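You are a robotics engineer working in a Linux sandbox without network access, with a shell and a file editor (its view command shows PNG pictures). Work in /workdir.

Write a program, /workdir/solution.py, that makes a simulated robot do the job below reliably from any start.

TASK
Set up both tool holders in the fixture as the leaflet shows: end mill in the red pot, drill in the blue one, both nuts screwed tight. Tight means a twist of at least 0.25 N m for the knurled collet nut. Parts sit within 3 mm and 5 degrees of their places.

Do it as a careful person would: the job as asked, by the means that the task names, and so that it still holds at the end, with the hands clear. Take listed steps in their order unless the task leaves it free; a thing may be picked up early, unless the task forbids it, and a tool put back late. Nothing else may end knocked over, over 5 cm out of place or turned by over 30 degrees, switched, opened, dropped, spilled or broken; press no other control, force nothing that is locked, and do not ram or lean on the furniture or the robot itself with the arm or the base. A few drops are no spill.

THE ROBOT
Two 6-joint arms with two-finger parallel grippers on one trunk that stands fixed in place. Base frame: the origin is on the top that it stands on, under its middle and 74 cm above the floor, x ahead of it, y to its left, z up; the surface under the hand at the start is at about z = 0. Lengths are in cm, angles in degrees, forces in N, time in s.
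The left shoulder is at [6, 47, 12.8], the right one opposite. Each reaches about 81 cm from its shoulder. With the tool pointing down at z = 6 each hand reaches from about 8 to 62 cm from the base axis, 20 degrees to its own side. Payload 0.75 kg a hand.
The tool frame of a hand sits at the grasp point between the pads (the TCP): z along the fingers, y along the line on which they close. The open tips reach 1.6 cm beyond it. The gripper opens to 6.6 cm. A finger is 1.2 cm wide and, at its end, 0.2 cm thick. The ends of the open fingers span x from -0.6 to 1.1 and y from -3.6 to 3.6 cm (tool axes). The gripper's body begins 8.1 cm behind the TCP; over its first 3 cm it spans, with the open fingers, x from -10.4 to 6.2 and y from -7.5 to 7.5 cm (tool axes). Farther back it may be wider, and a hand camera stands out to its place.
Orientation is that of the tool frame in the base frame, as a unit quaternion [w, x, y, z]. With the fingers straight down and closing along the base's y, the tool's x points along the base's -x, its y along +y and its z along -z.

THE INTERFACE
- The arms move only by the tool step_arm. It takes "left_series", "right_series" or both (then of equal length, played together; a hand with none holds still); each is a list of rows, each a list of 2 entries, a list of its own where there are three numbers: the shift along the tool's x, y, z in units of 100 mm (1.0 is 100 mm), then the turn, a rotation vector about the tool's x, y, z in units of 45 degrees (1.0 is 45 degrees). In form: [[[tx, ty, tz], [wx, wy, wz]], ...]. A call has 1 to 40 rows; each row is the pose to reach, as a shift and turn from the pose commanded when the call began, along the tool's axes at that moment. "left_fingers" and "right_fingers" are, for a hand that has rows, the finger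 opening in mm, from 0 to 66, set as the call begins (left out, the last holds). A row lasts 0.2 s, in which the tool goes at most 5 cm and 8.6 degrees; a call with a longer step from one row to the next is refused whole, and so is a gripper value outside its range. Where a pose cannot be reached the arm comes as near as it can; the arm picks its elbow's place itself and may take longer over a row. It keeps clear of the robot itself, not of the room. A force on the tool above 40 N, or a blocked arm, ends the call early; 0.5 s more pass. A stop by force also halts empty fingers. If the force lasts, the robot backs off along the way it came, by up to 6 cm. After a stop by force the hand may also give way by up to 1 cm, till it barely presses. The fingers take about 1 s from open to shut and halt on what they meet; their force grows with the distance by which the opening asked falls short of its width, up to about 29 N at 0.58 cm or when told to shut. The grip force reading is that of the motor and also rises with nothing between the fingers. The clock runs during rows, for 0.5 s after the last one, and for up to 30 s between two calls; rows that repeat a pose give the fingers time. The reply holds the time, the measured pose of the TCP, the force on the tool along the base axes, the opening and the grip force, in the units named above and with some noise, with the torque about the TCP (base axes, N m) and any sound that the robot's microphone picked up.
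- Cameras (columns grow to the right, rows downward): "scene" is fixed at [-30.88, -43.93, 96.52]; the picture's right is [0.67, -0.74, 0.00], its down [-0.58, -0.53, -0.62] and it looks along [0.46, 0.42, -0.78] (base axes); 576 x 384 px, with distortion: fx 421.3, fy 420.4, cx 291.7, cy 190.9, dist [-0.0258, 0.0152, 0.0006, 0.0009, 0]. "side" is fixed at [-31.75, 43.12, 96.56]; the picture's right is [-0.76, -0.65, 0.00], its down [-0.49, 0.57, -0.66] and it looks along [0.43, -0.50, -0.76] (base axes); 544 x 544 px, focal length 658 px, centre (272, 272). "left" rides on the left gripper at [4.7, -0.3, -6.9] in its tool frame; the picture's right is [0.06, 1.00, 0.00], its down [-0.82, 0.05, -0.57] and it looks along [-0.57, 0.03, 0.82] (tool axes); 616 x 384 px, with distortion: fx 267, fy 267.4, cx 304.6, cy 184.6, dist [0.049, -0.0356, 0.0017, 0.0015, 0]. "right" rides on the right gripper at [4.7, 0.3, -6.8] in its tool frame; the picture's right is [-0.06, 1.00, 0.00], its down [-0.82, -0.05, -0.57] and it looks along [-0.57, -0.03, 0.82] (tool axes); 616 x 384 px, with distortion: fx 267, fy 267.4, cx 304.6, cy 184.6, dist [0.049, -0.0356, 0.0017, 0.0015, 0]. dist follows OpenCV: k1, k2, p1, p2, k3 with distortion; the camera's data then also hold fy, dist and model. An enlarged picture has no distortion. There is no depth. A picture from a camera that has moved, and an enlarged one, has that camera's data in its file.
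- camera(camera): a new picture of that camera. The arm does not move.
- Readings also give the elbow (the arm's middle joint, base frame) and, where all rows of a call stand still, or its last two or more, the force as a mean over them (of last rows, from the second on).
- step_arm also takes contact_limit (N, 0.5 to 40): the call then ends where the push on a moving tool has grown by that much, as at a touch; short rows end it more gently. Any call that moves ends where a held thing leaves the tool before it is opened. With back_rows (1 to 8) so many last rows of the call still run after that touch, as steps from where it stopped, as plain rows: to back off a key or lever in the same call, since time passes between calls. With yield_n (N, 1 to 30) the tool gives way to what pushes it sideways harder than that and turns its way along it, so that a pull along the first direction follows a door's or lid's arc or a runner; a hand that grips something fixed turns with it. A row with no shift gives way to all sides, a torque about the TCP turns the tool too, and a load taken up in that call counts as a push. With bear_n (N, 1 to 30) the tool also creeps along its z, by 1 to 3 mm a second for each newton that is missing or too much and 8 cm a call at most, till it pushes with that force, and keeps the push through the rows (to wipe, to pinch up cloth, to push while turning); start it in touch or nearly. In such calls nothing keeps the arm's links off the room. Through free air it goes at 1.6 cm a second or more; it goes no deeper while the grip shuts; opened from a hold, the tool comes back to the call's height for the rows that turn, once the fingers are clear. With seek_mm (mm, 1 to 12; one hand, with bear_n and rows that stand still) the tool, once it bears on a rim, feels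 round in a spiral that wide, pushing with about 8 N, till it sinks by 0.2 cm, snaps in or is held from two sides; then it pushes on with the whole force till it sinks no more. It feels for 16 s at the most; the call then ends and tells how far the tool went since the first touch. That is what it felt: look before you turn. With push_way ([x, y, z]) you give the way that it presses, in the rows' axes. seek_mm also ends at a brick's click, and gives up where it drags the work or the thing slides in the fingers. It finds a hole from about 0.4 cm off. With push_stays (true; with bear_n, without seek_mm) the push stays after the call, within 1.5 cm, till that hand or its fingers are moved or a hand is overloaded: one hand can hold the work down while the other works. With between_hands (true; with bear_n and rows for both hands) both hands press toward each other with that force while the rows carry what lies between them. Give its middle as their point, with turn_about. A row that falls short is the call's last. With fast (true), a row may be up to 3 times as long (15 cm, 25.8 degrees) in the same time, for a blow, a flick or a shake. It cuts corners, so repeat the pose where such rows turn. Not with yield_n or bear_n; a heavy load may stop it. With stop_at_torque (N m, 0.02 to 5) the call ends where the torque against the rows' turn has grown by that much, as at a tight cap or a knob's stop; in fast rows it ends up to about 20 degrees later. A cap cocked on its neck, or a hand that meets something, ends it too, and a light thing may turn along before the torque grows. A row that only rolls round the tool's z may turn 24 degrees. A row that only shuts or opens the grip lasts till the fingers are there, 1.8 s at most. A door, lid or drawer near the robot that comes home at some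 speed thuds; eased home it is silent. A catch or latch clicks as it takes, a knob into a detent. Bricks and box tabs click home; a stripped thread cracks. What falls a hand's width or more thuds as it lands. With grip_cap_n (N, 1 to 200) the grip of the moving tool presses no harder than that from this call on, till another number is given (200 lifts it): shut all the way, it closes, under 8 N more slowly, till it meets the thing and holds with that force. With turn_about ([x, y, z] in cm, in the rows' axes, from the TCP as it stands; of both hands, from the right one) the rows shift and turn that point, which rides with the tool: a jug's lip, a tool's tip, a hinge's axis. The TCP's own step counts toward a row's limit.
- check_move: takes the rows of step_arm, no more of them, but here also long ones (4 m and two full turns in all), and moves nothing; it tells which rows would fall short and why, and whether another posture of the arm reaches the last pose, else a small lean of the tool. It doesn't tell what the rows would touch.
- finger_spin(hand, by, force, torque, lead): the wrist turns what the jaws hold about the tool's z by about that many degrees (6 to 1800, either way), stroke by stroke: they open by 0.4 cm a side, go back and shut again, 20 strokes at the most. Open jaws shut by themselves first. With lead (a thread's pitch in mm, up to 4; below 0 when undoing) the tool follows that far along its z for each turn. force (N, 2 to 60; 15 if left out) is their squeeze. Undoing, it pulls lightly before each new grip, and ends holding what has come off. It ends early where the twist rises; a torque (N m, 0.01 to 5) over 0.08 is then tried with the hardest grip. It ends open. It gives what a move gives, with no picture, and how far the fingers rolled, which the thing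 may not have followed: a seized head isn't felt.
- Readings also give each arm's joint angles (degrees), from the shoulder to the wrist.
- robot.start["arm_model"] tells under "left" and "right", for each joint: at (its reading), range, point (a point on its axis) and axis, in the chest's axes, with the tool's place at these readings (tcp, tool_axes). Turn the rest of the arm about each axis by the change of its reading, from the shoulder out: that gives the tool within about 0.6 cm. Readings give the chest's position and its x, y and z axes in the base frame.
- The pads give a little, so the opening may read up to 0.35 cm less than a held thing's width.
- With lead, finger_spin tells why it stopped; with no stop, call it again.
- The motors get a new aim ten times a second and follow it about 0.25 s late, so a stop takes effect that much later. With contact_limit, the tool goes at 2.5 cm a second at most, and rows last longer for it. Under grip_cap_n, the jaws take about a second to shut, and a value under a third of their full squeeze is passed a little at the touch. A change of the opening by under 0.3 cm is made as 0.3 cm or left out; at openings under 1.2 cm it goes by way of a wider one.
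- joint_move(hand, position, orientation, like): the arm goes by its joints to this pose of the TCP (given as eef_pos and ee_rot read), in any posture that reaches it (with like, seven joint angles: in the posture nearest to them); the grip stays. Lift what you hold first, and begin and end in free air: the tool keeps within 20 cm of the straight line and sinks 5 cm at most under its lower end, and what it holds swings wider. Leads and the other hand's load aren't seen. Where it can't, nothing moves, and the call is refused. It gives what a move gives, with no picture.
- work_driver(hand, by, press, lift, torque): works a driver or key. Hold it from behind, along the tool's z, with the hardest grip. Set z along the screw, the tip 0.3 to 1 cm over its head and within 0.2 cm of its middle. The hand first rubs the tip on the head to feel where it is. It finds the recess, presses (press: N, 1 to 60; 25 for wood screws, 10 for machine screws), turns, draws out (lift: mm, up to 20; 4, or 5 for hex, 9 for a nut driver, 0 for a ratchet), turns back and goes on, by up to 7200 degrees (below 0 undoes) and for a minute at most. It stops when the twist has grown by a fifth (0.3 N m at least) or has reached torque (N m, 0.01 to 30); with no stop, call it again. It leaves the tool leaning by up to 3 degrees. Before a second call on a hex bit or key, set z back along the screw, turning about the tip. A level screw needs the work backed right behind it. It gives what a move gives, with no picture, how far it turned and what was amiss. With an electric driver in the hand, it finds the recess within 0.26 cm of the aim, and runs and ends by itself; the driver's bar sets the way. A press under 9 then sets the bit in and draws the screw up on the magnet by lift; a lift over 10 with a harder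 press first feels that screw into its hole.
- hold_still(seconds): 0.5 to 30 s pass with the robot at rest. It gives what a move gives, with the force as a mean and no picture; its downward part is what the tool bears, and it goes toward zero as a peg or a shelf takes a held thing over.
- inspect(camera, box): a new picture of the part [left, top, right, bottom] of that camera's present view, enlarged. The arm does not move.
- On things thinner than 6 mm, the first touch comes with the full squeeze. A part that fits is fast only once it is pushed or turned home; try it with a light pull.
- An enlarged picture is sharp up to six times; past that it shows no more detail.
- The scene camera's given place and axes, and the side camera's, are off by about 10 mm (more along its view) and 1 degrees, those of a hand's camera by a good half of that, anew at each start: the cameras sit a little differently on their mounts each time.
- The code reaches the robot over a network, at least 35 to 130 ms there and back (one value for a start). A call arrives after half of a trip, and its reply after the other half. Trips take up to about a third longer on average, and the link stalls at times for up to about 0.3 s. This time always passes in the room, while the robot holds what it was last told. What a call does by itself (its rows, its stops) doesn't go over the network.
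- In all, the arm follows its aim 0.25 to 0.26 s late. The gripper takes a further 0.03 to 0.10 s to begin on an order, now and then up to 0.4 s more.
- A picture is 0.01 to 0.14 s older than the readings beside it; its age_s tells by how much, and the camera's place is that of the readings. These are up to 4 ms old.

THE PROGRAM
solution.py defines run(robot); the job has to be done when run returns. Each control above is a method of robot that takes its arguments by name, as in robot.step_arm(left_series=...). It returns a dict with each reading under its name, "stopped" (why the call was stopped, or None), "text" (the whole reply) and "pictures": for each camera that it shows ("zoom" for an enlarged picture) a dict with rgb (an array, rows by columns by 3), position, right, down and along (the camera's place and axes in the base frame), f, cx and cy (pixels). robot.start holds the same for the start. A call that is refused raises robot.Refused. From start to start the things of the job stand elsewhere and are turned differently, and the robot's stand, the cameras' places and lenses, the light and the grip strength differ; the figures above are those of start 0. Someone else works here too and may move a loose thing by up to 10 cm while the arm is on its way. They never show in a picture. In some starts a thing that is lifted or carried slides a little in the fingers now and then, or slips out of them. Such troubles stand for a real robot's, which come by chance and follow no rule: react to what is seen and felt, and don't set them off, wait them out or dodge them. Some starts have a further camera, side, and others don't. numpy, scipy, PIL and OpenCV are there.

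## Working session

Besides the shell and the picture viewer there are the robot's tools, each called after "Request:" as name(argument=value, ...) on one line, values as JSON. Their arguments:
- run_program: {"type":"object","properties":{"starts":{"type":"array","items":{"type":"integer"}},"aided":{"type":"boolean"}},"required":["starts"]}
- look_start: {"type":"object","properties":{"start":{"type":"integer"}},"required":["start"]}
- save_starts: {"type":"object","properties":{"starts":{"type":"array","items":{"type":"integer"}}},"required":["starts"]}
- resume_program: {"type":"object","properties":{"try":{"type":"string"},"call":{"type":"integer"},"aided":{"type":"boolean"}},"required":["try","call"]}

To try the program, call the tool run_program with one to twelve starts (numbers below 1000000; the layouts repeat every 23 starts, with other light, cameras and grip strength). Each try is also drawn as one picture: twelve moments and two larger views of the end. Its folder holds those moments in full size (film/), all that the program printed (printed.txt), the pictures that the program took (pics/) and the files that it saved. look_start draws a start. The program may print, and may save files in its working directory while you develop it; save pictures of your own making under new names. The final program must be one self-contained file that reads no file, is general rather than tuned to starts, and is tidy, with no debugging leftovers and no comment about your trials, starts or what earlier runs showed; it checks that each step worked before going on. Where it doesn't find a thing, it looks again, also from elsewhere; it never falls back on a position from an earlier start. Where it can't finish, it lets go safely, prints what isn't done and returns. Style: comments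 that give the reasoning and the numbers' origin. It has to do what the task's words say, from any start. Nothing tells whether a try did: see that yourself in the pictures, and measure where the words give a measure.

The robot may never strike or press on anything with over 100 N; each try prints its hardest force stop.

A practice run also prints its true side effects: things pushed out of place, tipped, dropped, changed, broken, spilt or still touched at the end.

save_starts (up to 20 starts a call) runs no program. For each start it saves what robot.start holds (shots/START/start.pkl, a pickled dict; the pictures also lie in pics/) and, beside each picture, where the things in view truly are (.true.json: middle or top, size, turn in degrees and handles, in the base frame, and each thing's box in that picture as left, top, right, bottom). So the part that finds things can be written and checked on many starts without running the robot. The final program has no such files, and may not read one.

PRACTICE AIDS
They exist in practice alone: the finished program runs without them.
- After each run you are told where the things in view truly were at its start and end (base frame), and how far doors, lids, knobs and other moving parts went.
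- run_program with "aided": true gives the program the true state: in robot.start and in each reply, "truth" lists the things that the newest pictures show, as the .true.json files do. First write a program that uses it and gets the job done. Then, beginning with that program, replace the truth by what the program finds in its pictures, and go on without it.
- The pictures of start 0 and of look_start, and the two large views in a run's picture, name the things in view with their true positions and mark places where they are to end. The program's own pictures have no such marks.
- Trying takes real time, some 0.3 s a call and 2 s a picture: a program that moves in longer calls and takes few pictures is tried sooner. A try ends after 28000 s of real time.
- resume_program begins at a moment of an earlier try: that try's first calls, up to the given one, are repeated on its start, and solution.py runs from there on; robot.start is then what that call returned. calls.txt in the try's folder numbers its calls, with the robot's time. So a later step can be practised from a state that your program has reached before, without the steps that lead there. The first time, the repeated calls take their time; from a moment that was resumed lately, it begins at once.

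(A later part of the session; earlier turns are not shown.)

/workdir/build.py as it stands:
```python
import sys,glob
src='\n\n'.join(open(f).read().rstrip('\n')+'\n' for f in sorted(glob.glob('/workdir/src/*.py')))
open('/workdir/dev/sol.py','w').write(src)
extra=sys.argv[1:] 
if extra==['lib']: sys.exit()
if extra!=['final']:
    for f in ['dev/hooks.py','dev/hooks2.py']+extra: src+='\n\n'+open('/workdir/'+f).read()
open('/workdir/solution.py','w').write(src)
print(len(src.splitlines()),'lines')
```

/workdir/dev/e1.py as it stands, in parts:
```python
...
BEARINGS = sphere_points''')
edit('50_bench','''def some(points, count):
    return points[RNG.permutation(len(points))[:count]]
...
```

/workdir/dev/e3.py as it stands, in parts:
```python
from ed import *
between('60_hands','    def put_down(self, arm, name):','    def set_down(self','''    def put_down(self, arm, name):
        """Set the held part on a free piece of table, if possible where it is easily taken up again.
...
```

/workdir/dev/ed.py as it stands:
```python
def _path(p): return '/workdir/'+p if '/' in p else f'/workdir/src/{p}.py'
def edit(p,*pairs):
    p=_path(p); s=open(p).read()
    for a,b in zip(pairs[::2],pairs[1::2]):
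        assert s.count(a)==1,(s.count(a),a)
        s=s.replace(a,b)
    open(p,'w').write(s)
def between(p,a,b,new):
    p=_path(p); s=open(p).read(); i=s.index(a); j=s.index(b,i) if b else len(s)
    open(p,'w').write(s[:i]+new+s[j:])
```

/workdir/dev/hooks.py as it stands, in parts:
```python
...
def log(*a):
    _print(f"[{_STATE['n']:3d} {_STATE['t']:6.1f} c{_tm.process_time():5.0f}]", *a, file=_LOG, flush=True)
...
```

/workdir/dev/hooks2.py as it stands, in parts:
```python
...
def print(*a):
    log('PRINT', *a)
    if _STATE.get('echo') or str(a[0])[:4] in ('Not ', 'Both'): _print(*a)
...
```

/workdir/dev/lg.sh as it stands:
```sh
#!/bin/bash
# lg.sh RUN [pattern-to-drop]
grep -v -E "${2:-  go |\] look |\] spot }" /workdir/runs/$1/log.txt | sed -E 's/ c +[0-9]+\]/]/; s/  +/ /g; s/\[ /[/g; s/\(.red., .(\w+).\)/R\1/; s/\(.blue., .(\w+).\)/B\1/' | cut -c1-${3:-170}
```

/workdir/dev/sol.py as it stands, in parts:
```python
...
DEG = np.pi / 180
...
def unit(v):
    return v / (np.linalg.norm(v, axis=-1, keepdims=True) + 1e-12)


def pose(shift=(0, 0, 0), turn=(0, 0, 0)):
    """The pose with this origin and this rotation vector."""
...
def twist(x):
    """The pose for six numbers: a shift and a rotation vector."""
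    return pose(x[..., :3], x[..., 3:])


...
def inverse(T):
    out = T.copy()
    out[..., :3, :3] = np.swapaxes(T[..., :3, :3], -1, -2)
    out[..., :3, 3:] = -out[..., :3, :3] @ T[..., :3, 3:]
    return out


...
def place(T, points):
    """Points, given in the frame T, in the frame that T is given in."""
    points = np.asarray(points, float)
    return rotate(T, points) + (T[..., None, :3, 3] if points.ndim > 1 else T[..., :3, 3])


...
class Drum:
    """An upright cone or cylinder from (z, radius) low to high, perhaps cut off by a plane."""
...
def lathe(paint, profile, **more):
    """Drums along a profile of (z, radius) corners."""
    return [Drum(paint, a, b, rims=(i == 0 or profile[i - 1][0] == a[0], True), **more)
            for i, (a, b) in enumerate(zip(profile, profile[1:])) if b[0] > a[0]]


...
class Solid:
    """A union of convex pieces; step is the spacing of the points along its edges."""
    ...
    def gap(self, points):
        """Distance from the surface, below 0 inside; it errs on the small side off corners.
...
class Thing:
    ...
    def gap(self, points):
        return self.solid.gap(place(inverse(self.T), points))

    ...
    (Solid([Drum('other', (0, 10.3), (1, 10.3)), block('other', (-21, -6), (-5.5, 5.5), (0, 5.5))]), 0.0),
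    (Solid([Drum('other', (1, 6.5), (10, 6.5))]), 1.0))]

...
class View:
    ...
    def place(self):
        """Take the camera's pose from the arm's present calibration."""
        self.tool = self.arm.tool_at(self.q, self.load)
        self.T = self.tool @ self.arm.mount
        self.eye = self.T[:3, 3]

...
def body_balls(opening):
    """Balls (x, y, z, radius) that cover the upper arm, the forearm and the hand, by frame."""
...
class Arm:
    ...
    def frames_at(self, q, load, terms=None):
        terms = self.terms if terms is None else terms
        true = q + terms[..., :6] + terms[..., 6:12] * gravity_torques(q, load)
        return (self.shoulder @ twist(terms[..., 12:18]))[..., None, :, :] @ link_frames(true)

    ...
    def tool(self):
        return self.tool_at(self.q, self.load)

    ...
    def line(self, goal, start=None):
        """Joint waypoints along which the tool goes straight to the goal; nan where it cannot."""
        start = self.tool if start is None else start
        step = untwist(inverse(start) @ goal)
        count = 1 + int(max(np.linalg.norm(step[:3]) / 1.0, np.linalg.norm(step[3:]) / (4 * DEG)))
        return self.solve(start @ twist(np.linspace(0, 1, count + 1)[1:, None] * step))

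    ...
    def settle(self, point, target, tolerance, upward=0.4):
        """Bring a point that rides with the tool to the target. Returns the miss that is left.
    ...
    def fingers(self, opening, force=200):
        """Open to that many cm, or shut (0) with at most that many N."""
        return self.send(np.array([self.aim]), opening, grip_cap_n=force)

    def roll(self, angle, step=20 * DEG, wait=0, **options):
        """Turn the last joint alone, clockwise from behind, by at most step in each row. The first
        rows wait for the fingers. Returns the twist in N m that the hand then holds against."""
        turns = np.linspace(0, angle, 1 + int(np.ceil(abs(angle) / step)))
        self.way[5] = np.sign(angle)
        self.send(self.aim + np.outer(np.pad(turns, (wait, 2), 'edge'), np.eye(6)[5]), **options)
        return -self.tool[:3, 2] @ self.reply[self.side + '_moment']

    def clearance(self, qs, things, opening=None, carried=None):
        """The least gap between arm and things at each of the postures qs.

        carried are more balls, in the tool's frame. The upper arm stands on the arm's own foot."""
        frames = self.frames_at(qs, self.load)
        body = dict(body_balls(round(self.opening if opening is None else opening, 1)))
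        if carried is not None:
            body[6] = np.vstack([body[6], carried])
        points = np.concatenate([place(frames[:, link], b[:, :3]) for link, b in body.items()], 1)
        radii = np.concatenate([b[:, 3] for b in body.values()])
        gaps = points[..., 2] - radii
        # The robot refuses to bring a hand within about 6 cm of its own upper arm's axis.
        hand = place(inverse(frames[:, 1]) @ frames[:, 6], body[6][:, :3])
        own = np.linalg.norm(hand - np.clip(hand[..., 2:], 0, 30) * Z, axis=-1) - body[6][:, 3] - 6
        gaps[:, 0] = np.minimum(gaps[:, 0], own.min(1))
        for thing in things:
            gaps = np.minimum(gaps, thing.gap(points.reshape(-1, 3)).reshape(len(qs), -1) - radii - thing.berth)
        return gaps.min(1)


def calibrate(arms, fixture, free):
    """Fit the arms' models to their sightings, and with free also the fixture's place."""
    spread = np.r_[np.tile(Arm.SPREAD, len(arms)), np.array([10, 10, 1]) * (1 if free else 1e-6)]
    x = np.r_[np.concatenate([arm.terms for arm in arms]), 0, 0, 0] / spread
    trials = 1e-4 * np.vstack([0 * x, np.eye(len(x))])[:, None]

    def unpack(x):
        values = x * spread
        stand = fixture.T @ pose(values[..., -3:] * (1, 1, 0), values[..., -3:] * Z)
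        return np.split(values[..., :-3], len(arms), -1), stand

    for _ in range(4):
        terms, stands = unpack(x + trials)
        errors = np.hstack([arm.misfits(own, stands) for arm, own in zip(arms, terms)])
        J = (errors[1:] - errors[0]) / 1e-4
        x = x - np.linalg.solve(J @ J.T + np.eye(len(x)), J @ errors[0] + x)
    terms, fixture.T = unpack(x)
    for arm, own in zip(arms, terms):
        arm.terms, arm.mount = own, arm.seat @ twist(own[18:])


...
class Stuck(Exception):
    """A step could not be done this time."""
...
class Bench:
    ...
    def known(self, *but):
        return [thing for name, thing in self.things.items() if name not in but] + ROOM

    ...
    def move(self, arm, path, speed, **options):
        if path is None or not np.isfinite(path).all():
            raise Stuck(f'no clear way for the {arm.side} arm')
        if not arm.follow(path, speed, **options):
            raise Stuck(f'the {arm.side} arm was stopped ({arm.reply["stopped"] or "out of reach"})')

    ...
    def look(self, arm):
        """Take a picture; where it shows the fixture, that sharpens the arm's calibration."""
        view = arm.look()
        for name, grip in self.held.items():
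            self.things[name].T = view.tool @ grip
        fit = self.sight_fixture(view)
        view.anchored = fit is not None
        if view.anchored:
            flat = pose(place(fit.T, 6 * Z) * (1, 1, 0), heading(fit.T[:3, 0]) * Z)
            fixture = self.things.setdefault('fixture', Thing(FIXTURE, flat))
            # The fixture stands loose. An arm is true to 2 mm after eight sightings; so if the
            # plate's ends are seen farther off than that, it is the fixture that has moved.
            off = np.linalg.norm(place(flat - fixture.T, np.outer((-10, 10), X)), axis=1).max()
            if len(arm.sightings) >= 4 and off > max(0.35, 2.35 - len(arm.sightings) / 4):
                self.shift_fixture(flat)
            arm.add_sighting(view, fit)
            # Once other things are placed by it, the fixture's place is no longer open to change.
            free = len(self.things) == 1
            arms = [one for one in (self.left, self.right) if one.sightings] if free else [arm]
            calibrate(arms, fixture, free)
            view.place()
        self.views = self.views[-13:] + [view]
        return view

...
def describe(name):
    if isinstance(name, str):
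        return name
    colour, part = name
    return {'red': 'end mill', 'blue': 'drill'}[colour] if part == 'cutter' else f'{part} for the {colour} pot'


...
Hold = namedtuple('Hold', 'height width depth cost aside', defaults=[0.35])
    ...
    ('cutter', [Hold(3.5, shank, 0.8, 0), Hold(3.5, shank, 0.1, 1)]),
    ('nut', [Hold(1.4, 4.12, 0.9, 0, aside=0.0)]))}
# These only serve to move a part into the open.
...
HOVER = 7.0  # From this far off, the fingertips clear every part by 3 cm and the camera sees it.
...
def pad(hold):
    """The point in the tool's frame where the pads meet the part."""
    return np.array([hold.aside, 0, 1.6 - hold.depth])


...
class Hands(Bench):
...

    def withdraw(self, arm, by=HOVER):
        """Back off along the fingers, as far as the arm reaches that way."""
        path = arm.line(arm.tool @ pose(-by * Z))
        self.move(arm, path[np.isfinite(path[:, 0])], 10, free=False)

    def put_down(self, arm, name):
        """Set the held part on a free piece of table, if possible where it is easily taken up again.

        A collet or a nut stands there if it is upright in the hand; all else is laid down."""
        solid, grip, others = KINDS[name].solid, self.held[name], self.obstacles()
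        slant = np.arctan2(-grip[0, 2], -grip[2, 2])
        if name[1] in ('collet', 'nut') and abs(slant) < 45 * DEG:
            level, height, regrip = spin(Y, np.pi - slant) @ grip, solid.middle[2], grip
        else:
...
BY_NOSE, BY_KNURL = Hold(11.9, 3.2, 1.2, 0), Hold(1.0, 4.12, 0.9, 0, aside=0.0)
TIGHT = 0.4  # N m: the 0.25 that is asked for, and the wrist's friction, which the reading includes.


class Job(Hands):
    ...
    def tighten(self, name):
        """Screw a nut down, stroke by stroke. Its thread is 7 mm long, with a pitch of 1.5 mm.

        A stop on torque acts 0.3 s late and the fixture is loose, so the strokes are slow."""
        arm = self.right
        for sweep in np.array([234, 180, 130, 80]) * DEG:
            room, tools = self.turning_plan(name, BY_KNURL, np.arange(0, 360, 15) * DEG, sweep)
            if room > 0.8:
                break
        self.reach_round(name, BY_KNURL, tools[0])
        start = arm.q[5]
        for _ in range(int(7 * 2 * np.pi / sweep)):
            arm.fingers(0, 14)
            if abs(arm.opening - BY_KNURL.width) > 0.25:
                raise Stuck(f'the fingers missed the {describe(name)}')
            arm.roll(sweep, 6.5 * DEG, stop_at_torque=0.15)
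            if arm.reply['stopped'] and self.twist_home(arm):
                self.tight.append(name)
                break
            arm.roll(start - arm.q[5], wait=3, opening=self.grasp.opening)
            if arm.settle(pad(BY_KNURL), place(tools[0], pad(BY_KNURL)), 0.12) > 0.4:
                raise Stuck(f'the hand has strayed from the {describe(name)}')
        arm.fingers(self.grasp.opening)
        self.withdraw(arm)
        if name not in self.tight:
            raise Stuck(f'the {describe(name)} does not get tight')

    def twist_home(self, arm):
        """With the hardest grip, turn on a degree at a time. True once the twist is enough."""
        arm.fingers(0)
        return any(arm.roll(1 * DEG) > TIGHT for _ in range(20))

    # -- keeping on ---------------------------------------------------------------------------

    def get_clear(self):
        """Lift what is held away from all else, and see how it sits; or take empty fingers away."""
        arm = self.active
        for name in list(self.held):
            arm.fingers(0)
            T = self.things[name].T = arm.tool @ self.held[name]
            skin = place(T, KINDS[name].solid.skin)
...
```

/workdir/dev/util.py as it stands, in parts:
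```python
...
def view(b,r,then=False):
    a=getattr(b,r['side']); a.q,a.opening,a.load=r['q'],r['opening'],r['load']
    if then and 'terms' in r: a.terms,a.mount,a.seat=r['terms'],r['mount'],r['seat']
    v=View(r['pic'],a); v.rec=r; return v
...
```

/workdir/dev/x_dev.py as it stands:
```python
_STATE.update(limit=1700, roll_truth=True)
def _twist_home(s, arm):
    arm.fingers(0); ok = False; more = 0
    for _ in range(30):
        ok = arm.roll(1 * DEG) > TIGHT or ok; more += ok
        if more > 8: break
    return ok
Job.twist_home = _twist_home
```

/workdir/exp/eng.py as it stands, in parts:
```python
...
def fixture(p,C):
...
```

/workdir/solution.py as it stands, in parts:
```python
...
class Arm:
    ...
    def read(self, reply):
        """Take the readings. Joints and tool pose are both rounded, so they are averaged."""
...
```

```bash
cd /workdir/dev && grep -h "\] roll 1 " ../runs/026_start{0,2,6,7,10}/log.txt | sed -E 's/.* w ([0-9.]+) ([0-9.]+) .*/\1/' | sort | uniq -c | sort -k2 | awk '{printf "%s:%s ",$2,$1}'; echo
cat > e60.py <<'EOF'
from ed import *
edit('60_hands', "('nut', [Hold(1.4, 4.12, 0.9, 0, aside=0.0)]))}", "('nut', [Hold(1.4, 4.12, 0.9, 0)]))}")
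between('60_hands', "    def withdraw(self", "    def put_down", '''    def withdraw(self, arm):
        """Back off along the fingers, or more steeply if that keeps the arm farther from things."""
        options = []
        for rise in (0, 0.5, 1.5, 10):
            path = arm.line(pose(HOVER * unit(rise * Z - arm.tool[:3, 2])) @ arm.tool)
            reached = np.isfinite(path[:, 0])
            if reached.any():
                crowding = (np.maximum(1.5 - arm.gaps(path[reached], self.known()), 0) ** 2).mean(1).sum()
                options.append((crowding + 0.1 * len(options) - reached.mean(), path[reached]))
        if options:
            self.move(arm, min(options, key=lambda option: option[0])[1], 10, free=False)

''')
between('40_arm', "    def clearance(self", "\n\ndef calibrate", '''    def gaps(self, qs, things, opening=None, carried=None):
        """The arm's least gaps from the table, from itself and from each thing: a row for each,
        with a column for each of the postures qs.

        carried are more balls, in the tool's frame. The upper arm stands on the arm's own foot."""
        frames = self.frames_at(qs, self.load)
        body = dict(body_balls(round(self.opening if opening is None else opening, 1)))
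        if carried is not None:
            body[6] = np.vstack([body[6], carried])
        points = np.concatenate([place(frames[:, link], b[:, :3]) for link, b in body.items()], 1)
        radii = np.concatenate([b[:, 3] for b in body.values()])
        # The robot refuses to bring a hand within about 6 cm of its own upper arm's axis.
        hand = place(inverse(frames[:, 1]) @ frames[:, 6], body[6][:, :3])
        own = np.linalg.norm(hand - np.clip(hand[..., 2:], 0, 30) * Z, axis=-1) - body[6][:, 3] - 6
        rows = [thing.gap(points.reshape(-1, 3)).reshape(len(qs), -1) - radii - thing.berth for thing in things]
        return np.array([row.min(1) for row in [points[..., 2] - radii, own] + rows])

    def clearance(self, qs, things, opening=None, carried=None):
        return self.gaps(qs, things, opening, carried).min(0)
''')
edit('25_shapes', "(Solid([Drum('other', (1, 6.5), (10, 6.5))]), 1.0))]", "(Solid(lathe('other', [(1, 9), (9, 9), (14, 3)])), 1.5))]")
edit('50_bench', '''            # The fixture stands loose. An arm is true to 2 mm after eight sightings; so if the
            # plate's ends are seen farther off than that, it is the fixture that has moved.
''', '''            # The fixture stands loose. After eight sightings an arm is true to 2 mm from near by,
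            # and to a degree more from afar. If the plate's ends are off by more, it has moved.
''', '''            if len(arm.sightings) >= 4 and off > max(0.35, 2.35 - len(arm.sightings) / 4):
''', '''            far = max(np.linalg.norm(view.eye - fixture.middle) - 18, 0)
            if len(arm.sightings) >= 4 and off > max(0.35, 2.35 - len(arm.sightings) / 4) + 0.025 * far:
''')
between('70_job', "        start = arm.q[5]\n", "    # -- keeping on", '''        start, snug = arm.q[5], False
        for _ in range(int(8 * 2 * np.pi / sweep)):
            arm.fingers(0, 200 if snug else 14)
            if not -0.4 < arm.opening - BY_KNURL.width < 0.25:
                raise Stuck(f'the fingers missed the {describe(name)}')
            if snug and self.twist_home(arm):
                self.tight.append(name)
                break
            if not snug:
                arm.roll(sweep, 6.5 * DEG, stop_at_torque=0.15)
            snug = not snug and bool(arm.reply['stopped'])
            arm.roll(start - arm.q[5], wait=3, opening=self.grasp.opening)
            if arm.settle(pad(BY_KNURL), place(tools[0], pad(BY_KNURL)), 0.12) > 0.4:
                raise Stuck(f'the hand has strayed from the {describe(name)}')
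        arm.fingers(self.grasp.opening)
        self.withdraw(arm)
        if name not in self.tight:
            raise Stuck(f'the {describe(name)} does not get tight')

    def twist_home(self, arm):
        """Turn on a degree at a time, till the twist is ample. True if it was at least enough.

        The pads slide on the knurl's ridges and bite between them, so it may take 45 degrees."""
        twists, best = [0, 0], 0
        while len(twists) < 47 and best < AMPLE:
            twists.append(arm.roll(1 * DEG))
            best = max(best, np.mean(twists[-3:]))
        return best > ENOUGH

''')
edit('70_job', "TIGHT = 0.4  # N m: the 0.25 that is asked for, and the wrist's friction, which the reading includes.\n",
 "# N m. 0.25 is asked for; the readings include 0.08 of the wrist's friction and scatter by 0.04.\nENOUGH, AMPLE = 0.37, 0.48\n")
EOF
python3 e60.py && echo "_STATE.update(limit=1700, roll_truth=False)" > x_dev.py && cd .. && python3 build.py lib && grep -n "withdraw(" src/*.py | grep -v "arm)"
```

```text
3.88:6 3.89:3 3.94:2 3.95:5 3.96:1 3.97:1 3.98:1 3.99:18 4.0:31 4.01:32 4.02:14 4.03:43 4.04:4 4.05:4 4.06:3 4.07:9 4.08:1 4.09:8 4.1:2 4.12:38 4.13:15 4.14:18 
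```

```bash
cd /workdir && python3 build.py dev/x_dev.py && python3 -c "import ast;ast.parse(open('solution.py').read())"
```

```text
2372 lines
```

Request:
run_program(starts=[1,3,4,5,8,11], aided=true)

```text
start 1: the program ran to its end; ended at 908 s after 400 calls; force stops 0; side effects: none; picture: runs/028_start1/film.png
truly, at the start (base frame, cm): tightening fixture middle [13.0, -4.0, 5.0], turned -90.0 degrees; tool holder middle [-0.9, 27.4, 2.1], turned 58.0 degrees; red collet middle [25.0, -30.9, 1.7], turned -116.0 degrees; end mill middle [24.1, -19.3, 4.9], turned -89.0 degrees; tool holder middle [31.0, 20.7, 2.1], turned -66.0 degrees; blue collet middle [8.4, -31.3, 1.7], turned 103.0 degrees; twist drill middle [24.3, -26.3, 4.9], turned -89.0 degrees; knurled collet nut middle [17.7, -19.5, 3.3], turned -89.0 degrees; knurled collet nut middle [17.9, -26.5, 3.3], turned -89.0 degrees; collet board middle [17.4, -23.0, 1.2], turned -89.0 degrees; taper stand middle [16.8, 14.2, 4.3], turned -94.0 degrees
truly, at the end (base frame, cm): tightening fixture middle [13.0, -4.0, 5.0], turned -90.0 degrees; tool holder middle [13.0, 0.5, 8.4], turned -91.0 degrees; red collet middle [13.0, 0.5, 14.3], turned -120.0 degrees; end mill middle [13.0, 0.5, 15.5], turned -68.0 degrees; tool holder middle [13.0, -8.5, 8.4], turned 89.0 degrees; blue collet middle [13.0, -8.5, 14.3], turned -100.0 degrees; twist drill middle [13.0, -8.5, 15.5], turned -62.0 degrees; knurled collet nut middle [13.0, -8.5, 15.0], turned -83.0 degrees; knurled collet nut middle [13.0, 0.5, 15.0], turned -89.0 degrees; collet board middle [17.4, -23.0, 1.2], turned -89.0 degrees
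Both tool holders are set up.

start 3: the program ran to its end; ended at 865 s after 382 calls; force stops 0; side effects: none; picture: runs/028_start3/film.png
truly, at the start (base frame, cm): tightening fixture middle [13.0, -4.0, 5.0], turned -90.0 degrees; tool holder middle [8.2, 14.1, 6.4], turned 140.0 degrees; red collet middle [28.0, -32.4, 1.7], turned -37.0 degrees; end mill middle [22.9, -22.8, 4.9], turned -88.0 degrees; tool holder middle [13.5, 9.2, 2.0], turned 108.0 degrees; blue collet middle [10.2, -30.3, 2.5], turned -88.0 degrees; twist drill middle [23.2, -29.8, 4.9], turned -88.0 degrees; knurled collet nut middle [16.5, -23.1, 3.3], turned -88.0 degrees; knurled collet nut middle [16.8, -30.1, 3.3], turned -88.0 degrees; collet board middle [16.2, -26.6, 1.2], turned -88.0 degrees
truly, at the end (base frame, cm): tightening fixture middle [13.0, -4.0, 5.0], turned -90.0 degrees; tool holder middle [13.0, -8.5, 8.4], turned -91.0 degrees; red collet middle [13.0, 0.5, 14.3], turned 25.0 degrees; end mill middle [13.0, 0.5, 15.5], turned -68.0 degrees; tool holder middle [13.0, 0.5, 8.4], turned 89.0 degrees; blue collet middle [13.0, -8.5, 14.3], turned -140.0 degrees; twist drill middle [13.0, -8.5, 15.5], turned -63.0 degrees; knurled collet nut middle [13.0, 0.5, 15.0], turned -109.0 degrees; knurled collet nut middle [13.0, -8.5, 15.0], turned -84.0 degrees; collet board middle [16.2, -26.6, 1.2], turned -88.0 degrees
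Both tool holders are set up.

start 4: the program ran to its end; ended at 800 s after 382 calls; force stops 0; side effects: none; picture: runs/028_start4/film.png
truly, at the start (base frame, cm): tightening fixture middle [18.5, -3.8, 5.0], turned 104.0 degrees; tool holder middle [7.7, 11.9, 6.5], turned -36.0 degrees; red collet middle [7.3, -25.8, 2.5], turned -75.0 degrees; end mill middle [19.8, -22.3, 4.9], turned -75.0 degrees; tool holder middle [16.1, 34.7, 2.1], turned 16.0 degrees; blue collet middle [9.1, -32.5, 2.5], turned -75.0 degrees; twist drill middle [21.7, -29.1, 4.9], turned -75.0 degrees; knurled collet nut middle [13.6, -24.0, 3.3], turned -75.0 degrees; knurled collet nut middle [15.5, -30.8, 3.3], turned -75.0 degrees; collet board middle [14.2, -27.5, 1.2], turned -75.0 degrees; tool set leaflet middle [45.4, -2.7, 13.3], turned -89.0 degrees
truly, at the end (base frame, cm): tightening fixture middle [18.5, -3.8, 5.0], turned 104.0 degrees; tool holder middle [19.6, -8.2, 8.4], turned -77.0 degrees; red collet middle [19.6, -8.1, 14.3], turned -89.0 degrees; end mill middle [19.6, -8.1, 15.5], turned -77.0 degrees; tool holder middle [17.4, 0.5, 8.4], turned -77.0 degrees; blue collet middle [17.4, 0.6, 14.3], turned -169.0 degrees; twist drill middle [17.4, 0.6, 15.5], turned -48.0 degrees; knurled collet nut middle [19.6, -8.2, 15.0], turned -66.0 degrees; knurled collet nut middle [17.4, 0.5, 15.0], turned -23.0 degrees; collet board middle [14.2, -27.5, 1.2], turned -75.0 degrees
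Both tool holders are set up.

start 5: the program ran to its end; ended at 840 s after 384 calls; force stops 0; side effects: none; picture: runs/028_start5/film.png
truly, at the start (base frame, cm): tightening fixture middle [13.0, -4.0, 5.0], turned -90.0 degrees; tool holder middle [5.0, 24.9, 2.3], turned -131.0 degrees; red collet middle [6.8, -24.4, 1.7], turned -62.0 degrees; end mill middle [24.3, -21.5, 4.9], turned -90.0 degrees; tool holder middle [13.9, 10.8, 2.1], turned 73.0 degrees; blue collet middle [26.3, -33.0, 1.7], turned -172.0 degrees; twist drill middle [24.3, -28.5, 4.9], turned -90.0 degrees; knurled collet nut middle [17.9, -21.5, 3.3], turned -90.0 degrees; knurled collet nut middle [17.9, -28.5, 3.3], turned -90.0 degrees; collet board middle [17.5, -25.0, 1.2], turned -90.0 degrees; taper stand middle [19.7, 16.2, 4.3], turned -100.0 degrees
truly, at the end (base frame, cm): tightening fixture middle [13.0, -4.0, 5.0], turned -90.0 degrees; tool holder middle [13.0, -8.5, 8.4], turned -91.0 degrees; red collet middle [13.0, 0.5, 14.3], turned -69.0 degrees; end mill middle [13.0, 0.5, 15.5], turned -61.0 degrees; tool holder middle [13.0, 0.5, 8.4], turned 89.0 degrees; blue collet middle [13.0, -8.4, 14.3], turned -179.0 degrees; twist drill middle [13.0, -8.4, 15.5], turned -55.0 degrees; knurled collet nut middle [13.0, 0.5, 15.0], turned -83.0 degrees; knurled collet nut middle [13.0, -8.5, 15.0], turned -80.0 degrees; collet board middle [17.5, -25.0, 1.2], turned -90.0 degrees; taper stand middle [19.7, 16.2, 4.3], turned -100.0 degrees
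Both tool holders are set up.

start 8: the program ran to its end; ended at 907 s after 400 calls; force stops 0; side effects: none; picture: runs/028_start8/film.png
truly, at the start (base frame, cm): tightening fixture middle [17.2, -2.6, 5.0], turned 67.0 degrees; tool holder middle [10.3, 20.9, 2.4], turned -87.0 degrees; red collet middle [8.1, -22.2, 2.5], turned -83.0 degrees; end mill middle [21.0, -20.7, 4.9], turned -83.0 degrees; tool holder middle [22.7, 15.8, 8.0], turned -87.0 degrees; blue collet middle [23.9, -32.0, 1.7], turned -158.0 degrees; twist drill middle [21.8, -27.6, 4.9], turned -83.0 degrees; knurled collet nut middle [14.6, -21.4, 3.3], turned -83.0 degrees; knurled collet nut middle [15.4, -28.3, 3.3], turned -83.0 degrees; tool set leaflet middle [39.8, -16.2, 13.3], turned -85.0 degrees; collet board middle [14.6, -24.9, 1.2], turned -83.0 degrees; taper stand middle [18.5, 15.6, 4.3], turned -87.0 degrees
truly, at the end (base frame, cm): tightening fixture middle [17.2, -2.6, 5.0], turned 67.0 degrees; tool holder middle [19.0, 1.5, 8.4], turned -115.0 degrees; end mill middle [15.4, -6.8, 15.5], turned -67.0 degrees; tool holder middle [15.4, -6.8, 8.4], turned 65.0 degrees; blue collet middle [19.0, 1.5, 14.3], turned -164.0 degrees; twist drill middle [19.0, 1.5, 15.5], turned -63.0 degrees; knurled collet nut middle [15.4, -6.8, 15.0], turned -101.0 degrees; knurled collet nut middle [19.0, 1.5, 15.0], turned -148.0 degrees; tool set leaflet middle [39.8, -16.2, 13.3], turned -85.0 degrees; collet board middle [14.6, -24.9, 1.2], turned -83.0 degrees
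Both tool holders are set up.

start 11: the program ran to its end; ended at 1020 s after 490 calls; force stops 0; side effects: none; picture: runs/028_start11/film.png
truly, at the start (base frame, cm): tightening fixture middle [18.4, -4.1, 5.0], turned -177.0 degrees; tool holder middle [7.9, 4.5, 2.1], turned -23.0 degrees; red collet middle [12.4, -16.8, 1.7], turned 105.0 degrees; end mill middle [25.2, -22.3, 4.9], turned -94.0 degrees; tool holder middle [20.2, 16.7, 8.0], turned -78.0 degrees; blue collet middle [4.9, -25.6, 1.1], turned 169.0 degrees; twist drill middle [24.7, -29.3, 4.9], turned -94.0 degrees; knurled collet nut middle [18.8, -21.9, 3.3], turned -94.0 degrees; knurled collet nut middle [18.3, -28.8, 3.3], turned -94.0 degrees; collet board middle [18.2, -25.3, 1.2], turned -94.0 degrees; tool set leaflet middle [44.9, -11.8, 13.3], turned -93.0 degrees; taper stand middle [16.1, 15.8, 4.3], turned -78.0 degrees
truly, at the end (base frame, cm): tightening fixture middle [18.4, -4.1, 5.0], turned -177.0 degrees; tool holder middle [13.9, -4.3, 8.4], turned 1.0 degrees; red collet middle [22.9, -3.8, 14.3], turned 146.0 degrees; end mill middle [22.8, -3.8, 15.5], turned -78.0 degrees; tool holder middle [22.9, -3.9, 8.4], turned -178.0 degrees; blue collet middle [13.9, -4.3, 14.3], turned 60.0 degrees; twist drill middle [13.9, -4.3, 15.5], turned -59.0 degrees; knurled collet nut middle [22.9, -3.9, 15.0], turned -92.0 degrees; knurled collet nut middle [13.9, -4.3, 15.0], turned -80.0 degrees; tool set leaflet middle [44.9, -11.8, 13.3], turned -93.0 degrees; collet board middle [18.2, -25.3, 1.2], turned -94.0 degrees
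Both tool holders are set up.
```

```bash
cd /workdir && for s in 1 3 4 5 8 11; do echo "== $s"; grep -E "PRINT|shift_fix|put_down|!! .*(thud|crack|reach|force)" runs/028_start$s/log.txt | cut -c1-150; python3 - <<EOF
import re
t=open('runs/028_start$s/log.txt').read()
runs=re.findall(r'((?:\[[^\]]*\] roll 1 twist.*\n)+)',t)
for r in runs:
    v=[float(x) for x in re.findall(r'twist (-?[\d.]+)',r)]; print('  twist',len(v),v[-4:], re.findall(r' w ([\d.]+ [\d.]+)',r)[-1])
EOF
done; cat runs/028_start11/printed.txt | tail -5; tail -3 runs/028_start11/log.txt | cut -c1-150
```

```text
== 1
[ 96  280.4 c   93] put_down ('red', 'holder') [30.96 23.7   2.3 ] tilt 90.0
[400  907.7 c  148] PRINT Both tool holders are set up.
  twist 14 [0.45, 0.45, 0.49, 0.51] 4.09 29.4
  twist 26 [0.42, 0.51, 0.48, 0.57] 4.0 26.4
== 3
[382  865.1 c  116] PRINT Both tool holders are set up.
  twist 22 [0.42, 0.46, 0.52, 0.49] 4.0 28.7
  twist 16 [0.45, 0.48, 0.48, 0.5] 4.0 32.2
== 4
[382  800.1 c  104] PRINT Both tool holders are set up.
  twist 18 [0.43, 0.48, 0.49, 0.54] 4.01 27.9
  twist 14 [0.43, 0.47, 0.52, 0.54] 4.12 28.4
== 5
[384  840.1 c  124] PRINT Both tool holders are set up.
  twist 18 [0.4, 0.47, 0.49, 0.49] 4.0 31.5
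  twist 21 [0.44, 0.41, 0.5, 0.55] 4.0 29.8
== 8
[ 77  216.9 c   61] PRINT the left arm was stopped (stopped in row 8 (left hand): the held thing left the tool; the commanded pose is now the measured
[ 80  220.5 c   61] PRINT the holder for the blue pot slipped out of the fingers
[ 94  250.0 c   67] !! step_arm stopped in row 18 (left hand): the held thing left the tool; the commanded pose is now the measured one ['heard: thud'
[ 94  250.0 c   67] PRINT the left arm was stopped (stopped in row 18 (left hand): the held thing left the tool; the commanded pose is now the measure
[ 97  253.3 c   67] PRINT the holder for the blue pot slipped out of the fingers
[400  906.5 c  121] PRINT Both tool holders are set up.
  twist 31 [0.4, 0.47, 0.53, 0.51] 4.0 29.4
  twist 18 [0.41, 0.46, 0.49, 0.5] 4.0 32.1
== 11
[ 94  239.3 c   74] put_down ('blue', 'holder') [44.76 23.49  2.3 ] tilt 90.0
[100  250.8 c   76] PRINT the holder for the blue pot is no longer where it was
[178  408.2 c   98] PRINT the fixture is not to be seen where it was
[185  418.3 c   99] PRINT the fixture is not to be seen where it was
[191  427.3 c  101] PRINT the fixture is not to be seen where it was
[197  434.8 c  102] PRINT the fixture is not to be seen where it was
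[207  449.9 c  104] put_down ('blue', 'collet') [ -2.79 -16.31   0.  ] tilt 0.1
[490 1020.5 c  144] PRINT Both tool holders are set up.
  twist 45 [0.4, 0.4, 0.1, 0.24] 4.03 23.2
  twist 37 [0.41, 0.44, 0.52, 0.57] 4.03 23.3
Both tool holders are set up.
[489 1015.9 c  144] inspect ('blue', 'nut') True [ 0.05 -0.04 13.94] tilt 1.4 yaw 9 (0.78, 355, 0.03) ag 0.52 TRUE foot 13.8 off 0.8 tilt 0 yaw -83 fi
[490 1020.5 c  144]   go r v 20.0 tcp [ 40.35 -43.75  30.23] err [ 0.11  0.11 -0.22] dq [ 0.05  0.19  0.2   0.2  -0.29  0.02] F [-11.  -1.  -7.] M -0.
[490 1020.5 c  144] PRINT Both tool holders are set up.
```

View /workdir/runs/028_start11/film.png

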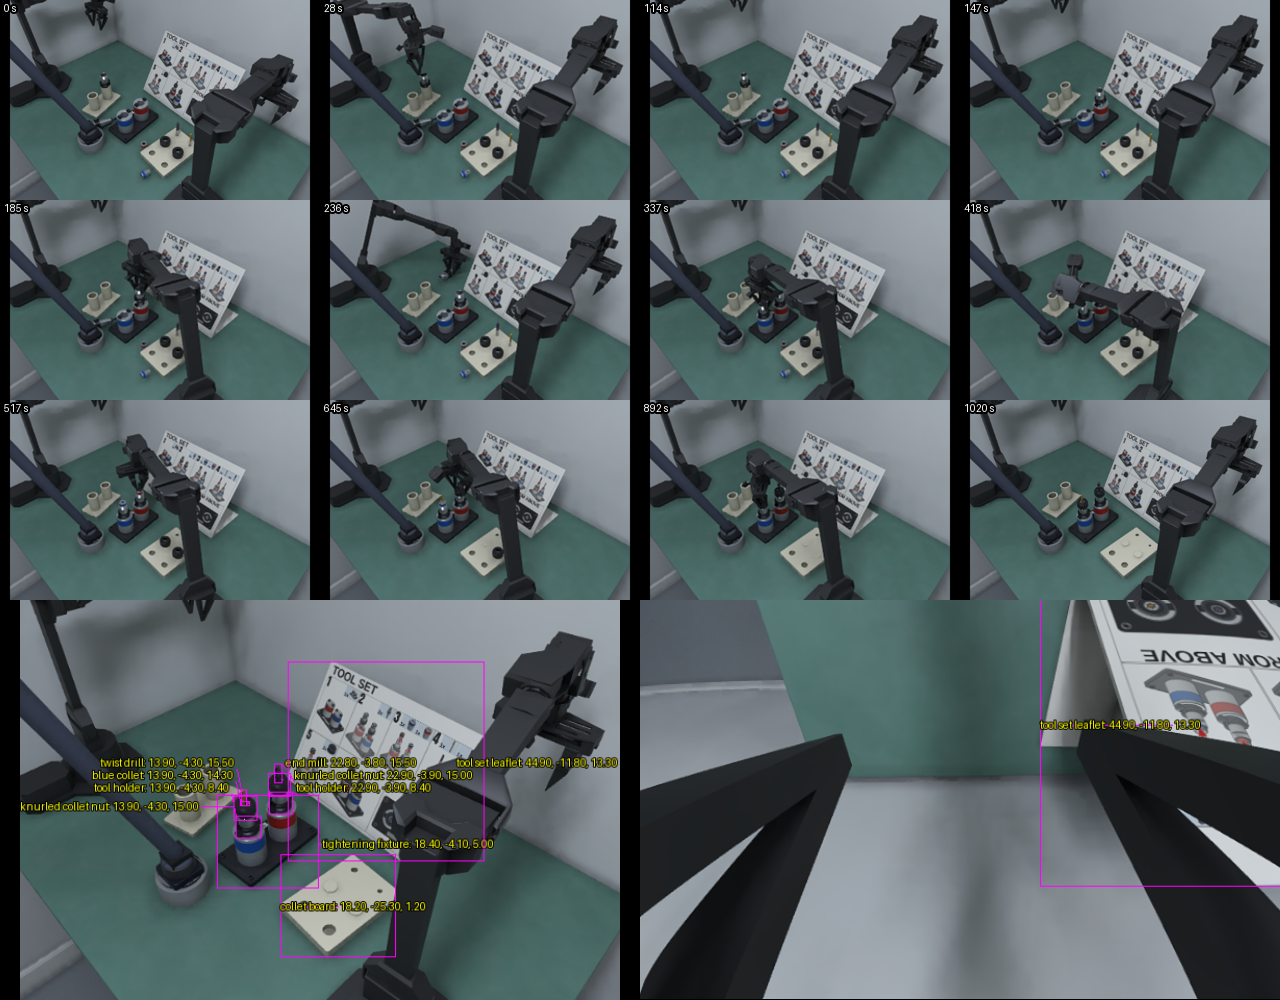

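```bash
cd /workdir && bash dev/lg.sh 028_start8 "\] look |nudge|CHECKP" 190 | awk -F'[][ ]+' '$2>=66 && $2<=112' | head -60
```

```text
[66 188.5] go r v 10 tcp [16.39 -6.36 21.69] err [0.13 0.1 0.24] dq [-0.19 -0.09 -0.34 0.1 -0.07 -0.31] F [-0. -1. -5.] M 0.07
[66 188.5] turning_plan room 3.4 sweep 90
[67 191.8] go r v 20.0 tcp [15.83 -6.29 21.99] err [-0.01 0.13 0.07] dq [0.08 0.24 -0.47 -0.05 0.19 0.05] F [-0. -5. -2.] M -0.01
[69 195.9] go r v 20.0 tcp [16.26 -6.56 21.98] err [-0.07 -0.06 0.06] dq [0.08 -0.23 0.2 -0. -0.08 -0.04] F [2. 10. 2.] M 0.0
[70 195.9] inspect Rholder True [0.08 -0. 1.75] tilt 0.4 yaw 0 (0.67, 431, 0.09) ag 9.00 TRUE foot 1.9 off 0.7 tilt 0 yaw -1 fix [17.2, -2.6] 67.0
[70 195.9] choose Bholder True None
[70 195.9] choose Bholder False left (8.2, 4.6, 1.0) open 6.6 foot [-7.73 0. -0.82] slant -100.0 side 0.0
[71 202.4] go r v 20.0 tcp [41.41 -43.7 30.63] err [-0.07 0.02 0.17] dq [0.03 -0.08 -0.24 0.01 0.28 -0. ] F [0. 1. -5.] M -0.05
[72 208.7] go l v 20.0 tcp [9.16 21.76 9.85] err [-0.06 0.04 0.14] dq [0.03 -0.34 0.01 -0.24 0.11 0.38] F [-0. -9. 0.] M 0.09
[73 208.7] confirm True [11.18 14.33 3.1 ] tilt 97.3 (0.77, 273, 0.17) TRUE d [-0.63 0.18 0.13] tilt 97
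[74 211.6] go l v 7 tcp [10.52 21.98 2.73] err [-0.09 -0.07 -0.09] dq [-0.23 0.31 -0.12 0.05 -0.06 -0.37] F [-0. -2. 5.] M 0.09
[75 212.6] settle 0.04 miss [0.03 0.01 0.05] n 1
[76 214.4] fingers [0] -> 4.49 33.2 z 2.47
[77 216.9] !! step_arm stopped in row 8 (left hand): the held thing left the tool; the commanded pose is now the measured one []
[77 216.9] go l v 8 tcp [10.68 22. 8.42] err [-0.05 -0.04 -2.95] dq [-0.54 -0.33 5.98 1.11 -10.11 -2.73] F [0. 1. -0.] M -0.05
[77 216.9] PRINT the left arm was stopped (stopped in row 8 (left hand): the held thing left the tool; the commanded pose is now the measured one)
[78 217.8] fingers [0] -> 0.0 20.9 z 8.42
[79 219.0] fingers [0.4] -> 0.4 0.1 z 8.39
[80 220.5] fingers [5.6] -> 5.64 0.1 z 8.38
[80 220.5] PRINT the holder for the blue pot slipped out of the fingers
[81 221.5] fingers [6.6] -> 6.6 0.1 z 8.40
[82 223.6] go l v 10 tcp [9.54 20.44 14.85] err [0.01 0. -0.29] dq [0.07 0.55 0.08 -0.05 -0.05 0.04] F [1. 0. -6.] M -0.04
[82 223.6] spot Bholder False None None
[83 226.5] go l v 20 tcp [10.04 20.59 21.69] err [-0. 0. -0.52] dq [-0.15 0.47 0.58 0.25 -0.46 0.04] F [-3. 8. -4.] M 0.04
[84 226.5] spot Bholder False (array([11.67, 21.38, 1.72]), 94) None
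[85 230.2] go l v 20 tcp [2.51 22.88 18.91] err [0.02 -0.06 0.3 ] dq [0.02 -0.16 -0.45 0.13 0.41 0.14] F [-4. -9. 3.] M 0.11
[86 230.2] spot Bholder True (array([11.65, 21.37, 2.4 ]), 92) (0.69, 642, 0.04)
[86 230.2] find Bholder [11.65 21.37 2.4 ] [12.05 14.94 2.63] tilt 92.1
[86 230.2] choose Bholder True None
[86 230.2] choose Bholder False left (8.2, 4.6, 1.0) open 6.6 foot [-7.73 0. -0.82] slant -100.0 side 0.0
[87 235.1] go l v 20.0 tcp [11.55 21.62 9.86] err [-0.15 -0.11 0.05] dq [-0.46 0.05 -0.15 0.11 0.04 -0.86] F [-0. -2. 5.] M -0.01
[88 235.1] confirm True [12.1 14.92 2.54] tilt 92.9 (0.83, 266, 0.08) TRUE d [-0.6 0.15 0.19] tilt 93
[89 238.0] go l v 7 tcp [11.8 22.57 3. ] err [0.17 -0.08 0.13] dq [0.37 0.12 -0.47 -0.05 0.53 -0.05] F [1. -1. 4.] M 0.0
[90 239.0] settle 0.14 miss [0. -0.13 0.08] n 1
[91 240.8] fingers [0] -> 4.52 33.1 z 2.53
[92 243.4] go l v 8 tcp [11.57 22.81 11.52] err [-0.04 -0.01 -0.01] dq [-0.05 0.31 -0.25 -0.07 0.39 0.19] F [0. 0. -12.] M 0.0
[93 243.4] measure foot [-7.89 -0.14 -1.09] slant -100.2 side 0.7 | [12.09 14.86 11.53] tilt 92.4 alike 1* w 4.52 TRUE d [-0.63 0.11 0.15] tilt 92
[94 250.0] !! step_arm stopped in row 18 (left hand): the held thing left the tool; the commanded pose is now the measured one ['heard: thud']
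[94 250.0] go l v 15 tcp [36.41 23.24 12.73] err [0.61 -0.26 3.1 ] dq [0.23 -0.67 -5.28 -0.04 6.03 0.55] F [-1. 2. -1.] M 0.0
[94 250.0] PRINT the left arm was stopped (stopped in row 18 (left hand): the held thing left the tool; the commanded pose is now the measured one)
[95 250.8] fingers [0] -> 0.0 26.1 z 12.74
[96 251.9] fingers [0.4] -> 0.4 0.0 z 12.74
[97 253.3] fingers [5.6] -> 5.58 0.1 z 12.74
[97 253.3] PRINT the holder for the blue pot slipped out of the fingers
[98 254.3] fingers [6.6] -> 6.58 0.1 z 12.75
[99 256.6] go l v 10 tcp [36.65 21.98 19.09] err [-0. -0.02 -0.55] dq [0.13 0.75 0.06 -0.3 0.13 0.14] F [-9. 9. -5.] M 0.02
[99 256.6] spot Bholder False None None
[100 258.8] go l v 20 tcp [33.18 22.51 23.22] err [0.05 0.04 -0.38] dq [0.26 0.3 0.33 -0.32 -0.21 0.2 ] F [-0. 1. -6.] M -0.05
[101 258.8] spot Bholder False (array([37.3 , 21.42, 0.86]), 96) None
[102 262.1] go l v 20 tcp [42.21 25.98 16.84] err [0.08 0.06 -0.22] dq [0.1 0.26 0.05 0.08 -0.11 0.02] F [-11. 6. -3.] M 0.03
[103 262.1] spot Bholder True (array([37.1 , 21.65, 2.17]), 90) (0.64, 673, 0.06)
[103 262.1] find Bholder [37.1 21.65 2.17] [38.33 15.32 2.21] tilt 90.3
[103 262.1] choose Bholder True left (8.2, 4.6, 1.0) open 6.6 foot [6.63 0. 5.87] slant 50.0 side 0.0
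[104 270.6] go l v 20.0 tcp [35.66 28.46 7.86] err [0.02 0.04 0.14] dq [0.01 -0.27 -0.05 0.27 0. -0.22] F [9. -2. -4.] M -0.21
[105 270.6] confirm True [38.24 15.01 2.06] tilt 90.2 (0.65, 290, 0.12) TRUE d [-0.43 0.36 0.26] tilt 90
[106 273.7] go l v 7 tcp [36.4 23.82 2.19] err [-0.15 -0.01 -0.23] dq [-0.09 0.25 0.24 -0.46 -0.12 0.24] F [-8. 4. 3.] M -0.19
[107 274.7] settle 0.04 miss [-0.02 -0.03 0.02] n 1
[108 276.5] fingers [0] -> 4.52 32.5 z 2.32
[109 278.4] go l v 8 tcp [36.54 23.75 4.92] err [-0.16 0.12 -0.4 ] dq [0.02 0.38 0.34 -0.17 -0.22 0.38] F [-0. -0. -13.] M 0.18
[110 278.4] measure foot [6.39 -0.07 5.79] slant 49.6 side 0.3 | [38.28 15.22 4.72] tilt 89.8 alike 1* w 4.52 TRUE d [-0.53 0.25 0.16] tilt 90
```

```bash
cd /workdir && bash dev/lg.sh 028_start11 "  go |nudge|CHECKP" 190 | awk -F'[][ ]+' '($2>=90 && $2<=104) || ($2>=168 && $2<=186)' | head -60; grep "roll 1 twist" runs/028_start11/log.txt | head -45 | sed -E 's/.*twist (-?[0-9.]+) lag ([0-9.-]+).* w ([0-9.]+).*/\1\/\3/' | tr '\n' ' '
```

```text
[90 230.9] look 26 left tcp [38.85 23.04 9.9 ] q [-33. 19. 90. -8. 77. -35.] anch False (0.0, 0, 0.0)
[90 230.9] measure foot [-5.65 -0.01 -0.36] slant -101.0 side 0.0 | [44.45 23.42 9.16] tilt 89.9 alike 2* w 2.94 TRUE d [0.79 -0.28 0.13] tilt 90
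[92 236.1] fingers [3.3] -> 3.28 0.7 z 2.95
[93 237.1] fingers [4.] -> 3.98 0.0 z 2.95
[94 239.3] put_down Bholder [44.76 23.49 2.3 ] tilt 90.0
[94 239.3] spot Bholder False None None
[96 243.0] look 27 left tcp [38.06 23.35 28.29] q [-22. 10. 72. -32. 100. -77.] anch False (0.0, 0, 0.0)
[96 243.0] spot Bholder False (array([38.51, 23.01, 1.99]), 87) None
[98 246.4] look 28 left tcp [37.32 15.01 21.23] q [-48. 30. 51. 5. 110. -80.] anch False (0.0, 0, 0.0)
[98 246.4] spot Bholder True (array([38.62, 23.14, 2.11]), 90) (0.72, 707, 0.09)
[98 246.4] find Bholder [38.62 23.14 2.11] [45.07 23.14 2.12] tilt 90.1
[98 246.4] choose Bholder True left (8.2, 4.6, 1.0) open 6.6 foot [-5.93 0. 5.87] slant -50.0 side 0.0
[100 250.8] look 29 left tcp [32.33 22.82 8.22] q [-62. -1. 131. 54. 42. -99.] anch False (0.0, 0, 0.0)
[100 250.8] confirm False [45.07 23.14 2.12] tilt 90.1 (0.09, 257, 0.04) TRUE d [5.08 -5.24 -0.01] tilt 90
[100 250.8] PRINT the holder for the blue pot is no longer where it was
[101 251.8] fingers [6.6] -> 6.58 0.0 z 8.18
[102 254.1] spot Bholder False None None
[104 256.9] look 30 left tcp [25.07 16.13 23.29] q [-69. 2. 89. 19. 90. -98.] anch False (0.0, 0, 0.0)
[104 256.9] spot Bholder False (array([45.28, 15.98, 2.01]), 92) None
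[169 386.2] look 49 right tcp [26.86 -9.13 27.02] q [52. 14. 65. 21. 99. -73.] anch True (0.81, 266, 0.08)
[169 386.2] inspect Rcollet True [0.15 0.04 12.62] tilt 2.1 yaw 3 (0.51, 330, 0.1) ag 0.20 TRUE foot 12.6 off 0.8 tilt 0 yaw -36 fix [18.4, -4.1] -177.0
[169 386.2] choose Bcollet True right (2.75, 2.53, 0.5) open 4.5 foot [2.12 0. 3.21] slant 40.0 side 0.0
[171 394.0] look 50 right tcp [-2.48 -24.59 7.3 ] q [132. 6. 124. -25. 82. -29.] anch False (0.48, 23, 0.13)
[171 394.0] confirm True [5.92 -25.78 0.9 ] tilt 81.8 (0.81, 193, 0.04) TRUE d [0.63 -0.11 -0.05] tilt 83
[173 397.7] settle 0.10 miss [0.09 -0.04 0.01] n 1
[174 399.1] fingers [0] -> 2.39 26.4 z 1.81
[176 400.9] look 51 right tcp [2.26 -25.21 4.75] q [126. 5. 133. -29. 74. -29.] anch False (0.0, 0, 0.0)
[176 400.9] measure foot [2.21 0.03 3.18] slant 40.3 side 0.1 | [5.97 -25.9 3.86] tilt 82.2 alike 1* w 2.39 TRUE d [0.59 -0.1 0.01] tilt 83
[178 408.2] look 52 right tcp [12.92 -4.39 19.78] q [95. -0. 105. -40. 58. 72.] anch False (0.89, 37, 0.05)
[178 408.2] measure foot [2.2 0.03 3.16] slant 39.9 side 0.1 | [13.2 -4.16 15.95] tilt 0.4 alike 2* w 2.39 TRUE d [0.71 -0.14 -0.05] tilt 1
[178 408.2] PRINT the fixture is not to be seen where it was
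[179 410.1] fingers [0] -> 2.39 26.6 z 19.73
[181 412.2] look 53 right tcp [12.81 -4.36 22.66] q [95. -1. 100. -38. 62. 68.] anch False (1.0, 19, 0.04)
[181 412.2] measure foot [2.2 0.03 3.16] slant 39.9 side 0.1 | [13.09 -4.13 18.83] tilt 0.4 alike 2 w 2.39 TRUE d [0.72 -0.17 -0.03] tilt 1
[183 415.5] look 54 right tcp [8.33 -19.76 23.18] q [79. -31. 121. 9. 67. 37.] anch True (0.87, 119, 0.04)
[185 418.3] look 55 right tcp [12.89 -4.37 19.94] q [95. -0. 104. -39. 58. 71.] anch False (0.93, 40, 0.02)
[185 418.3] measure foot [2.21 0.03 3.16] slant 39.9 side 0.1 | [13.13 -4.15 16.1 ] tilt 0.1 alike 2 w 2.39 TRUE d [0.76 -0.16 -0.1 ] tilt 1
[185 418.3] PRINT the fixture is not to be seen where it was
[186 419.3] fingers [0] -> 2.39 25.7 z 19.98
0.05/4.11 0.06/4.11 0.20/4.11 0.30/4.11 0.36/4.11 0.32/4.11 0.36/4.13 0.34/4.13 0.31/4.13 0.30/4.13 0.31/4.13 0.30/4.13 0.29/4.13 0.25/4.13 0.21/4.13 0.18/4.13 0.21/4.11 0.07/4.08 0.01/4.08 0.10/4.06 0.11/4.03 0.10/4.03 0.16/4.03 0.15/4.03 0.21/4.03 0.27/4.03 0.33/4.03 0.35/4.0 0.33/4.03 0.38/4.03 0.41/4.03 0.43/4.03 0.44/4.03 0.44/4.03 0.45/4.03 0.39/4.03 0.40/4.06 0.38/4.06 0.40/4.06 0.40/4.06 0.39/4.08 0.40/4.08 0.40/4.08 0.10/4.03 0.24/4.03 
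```

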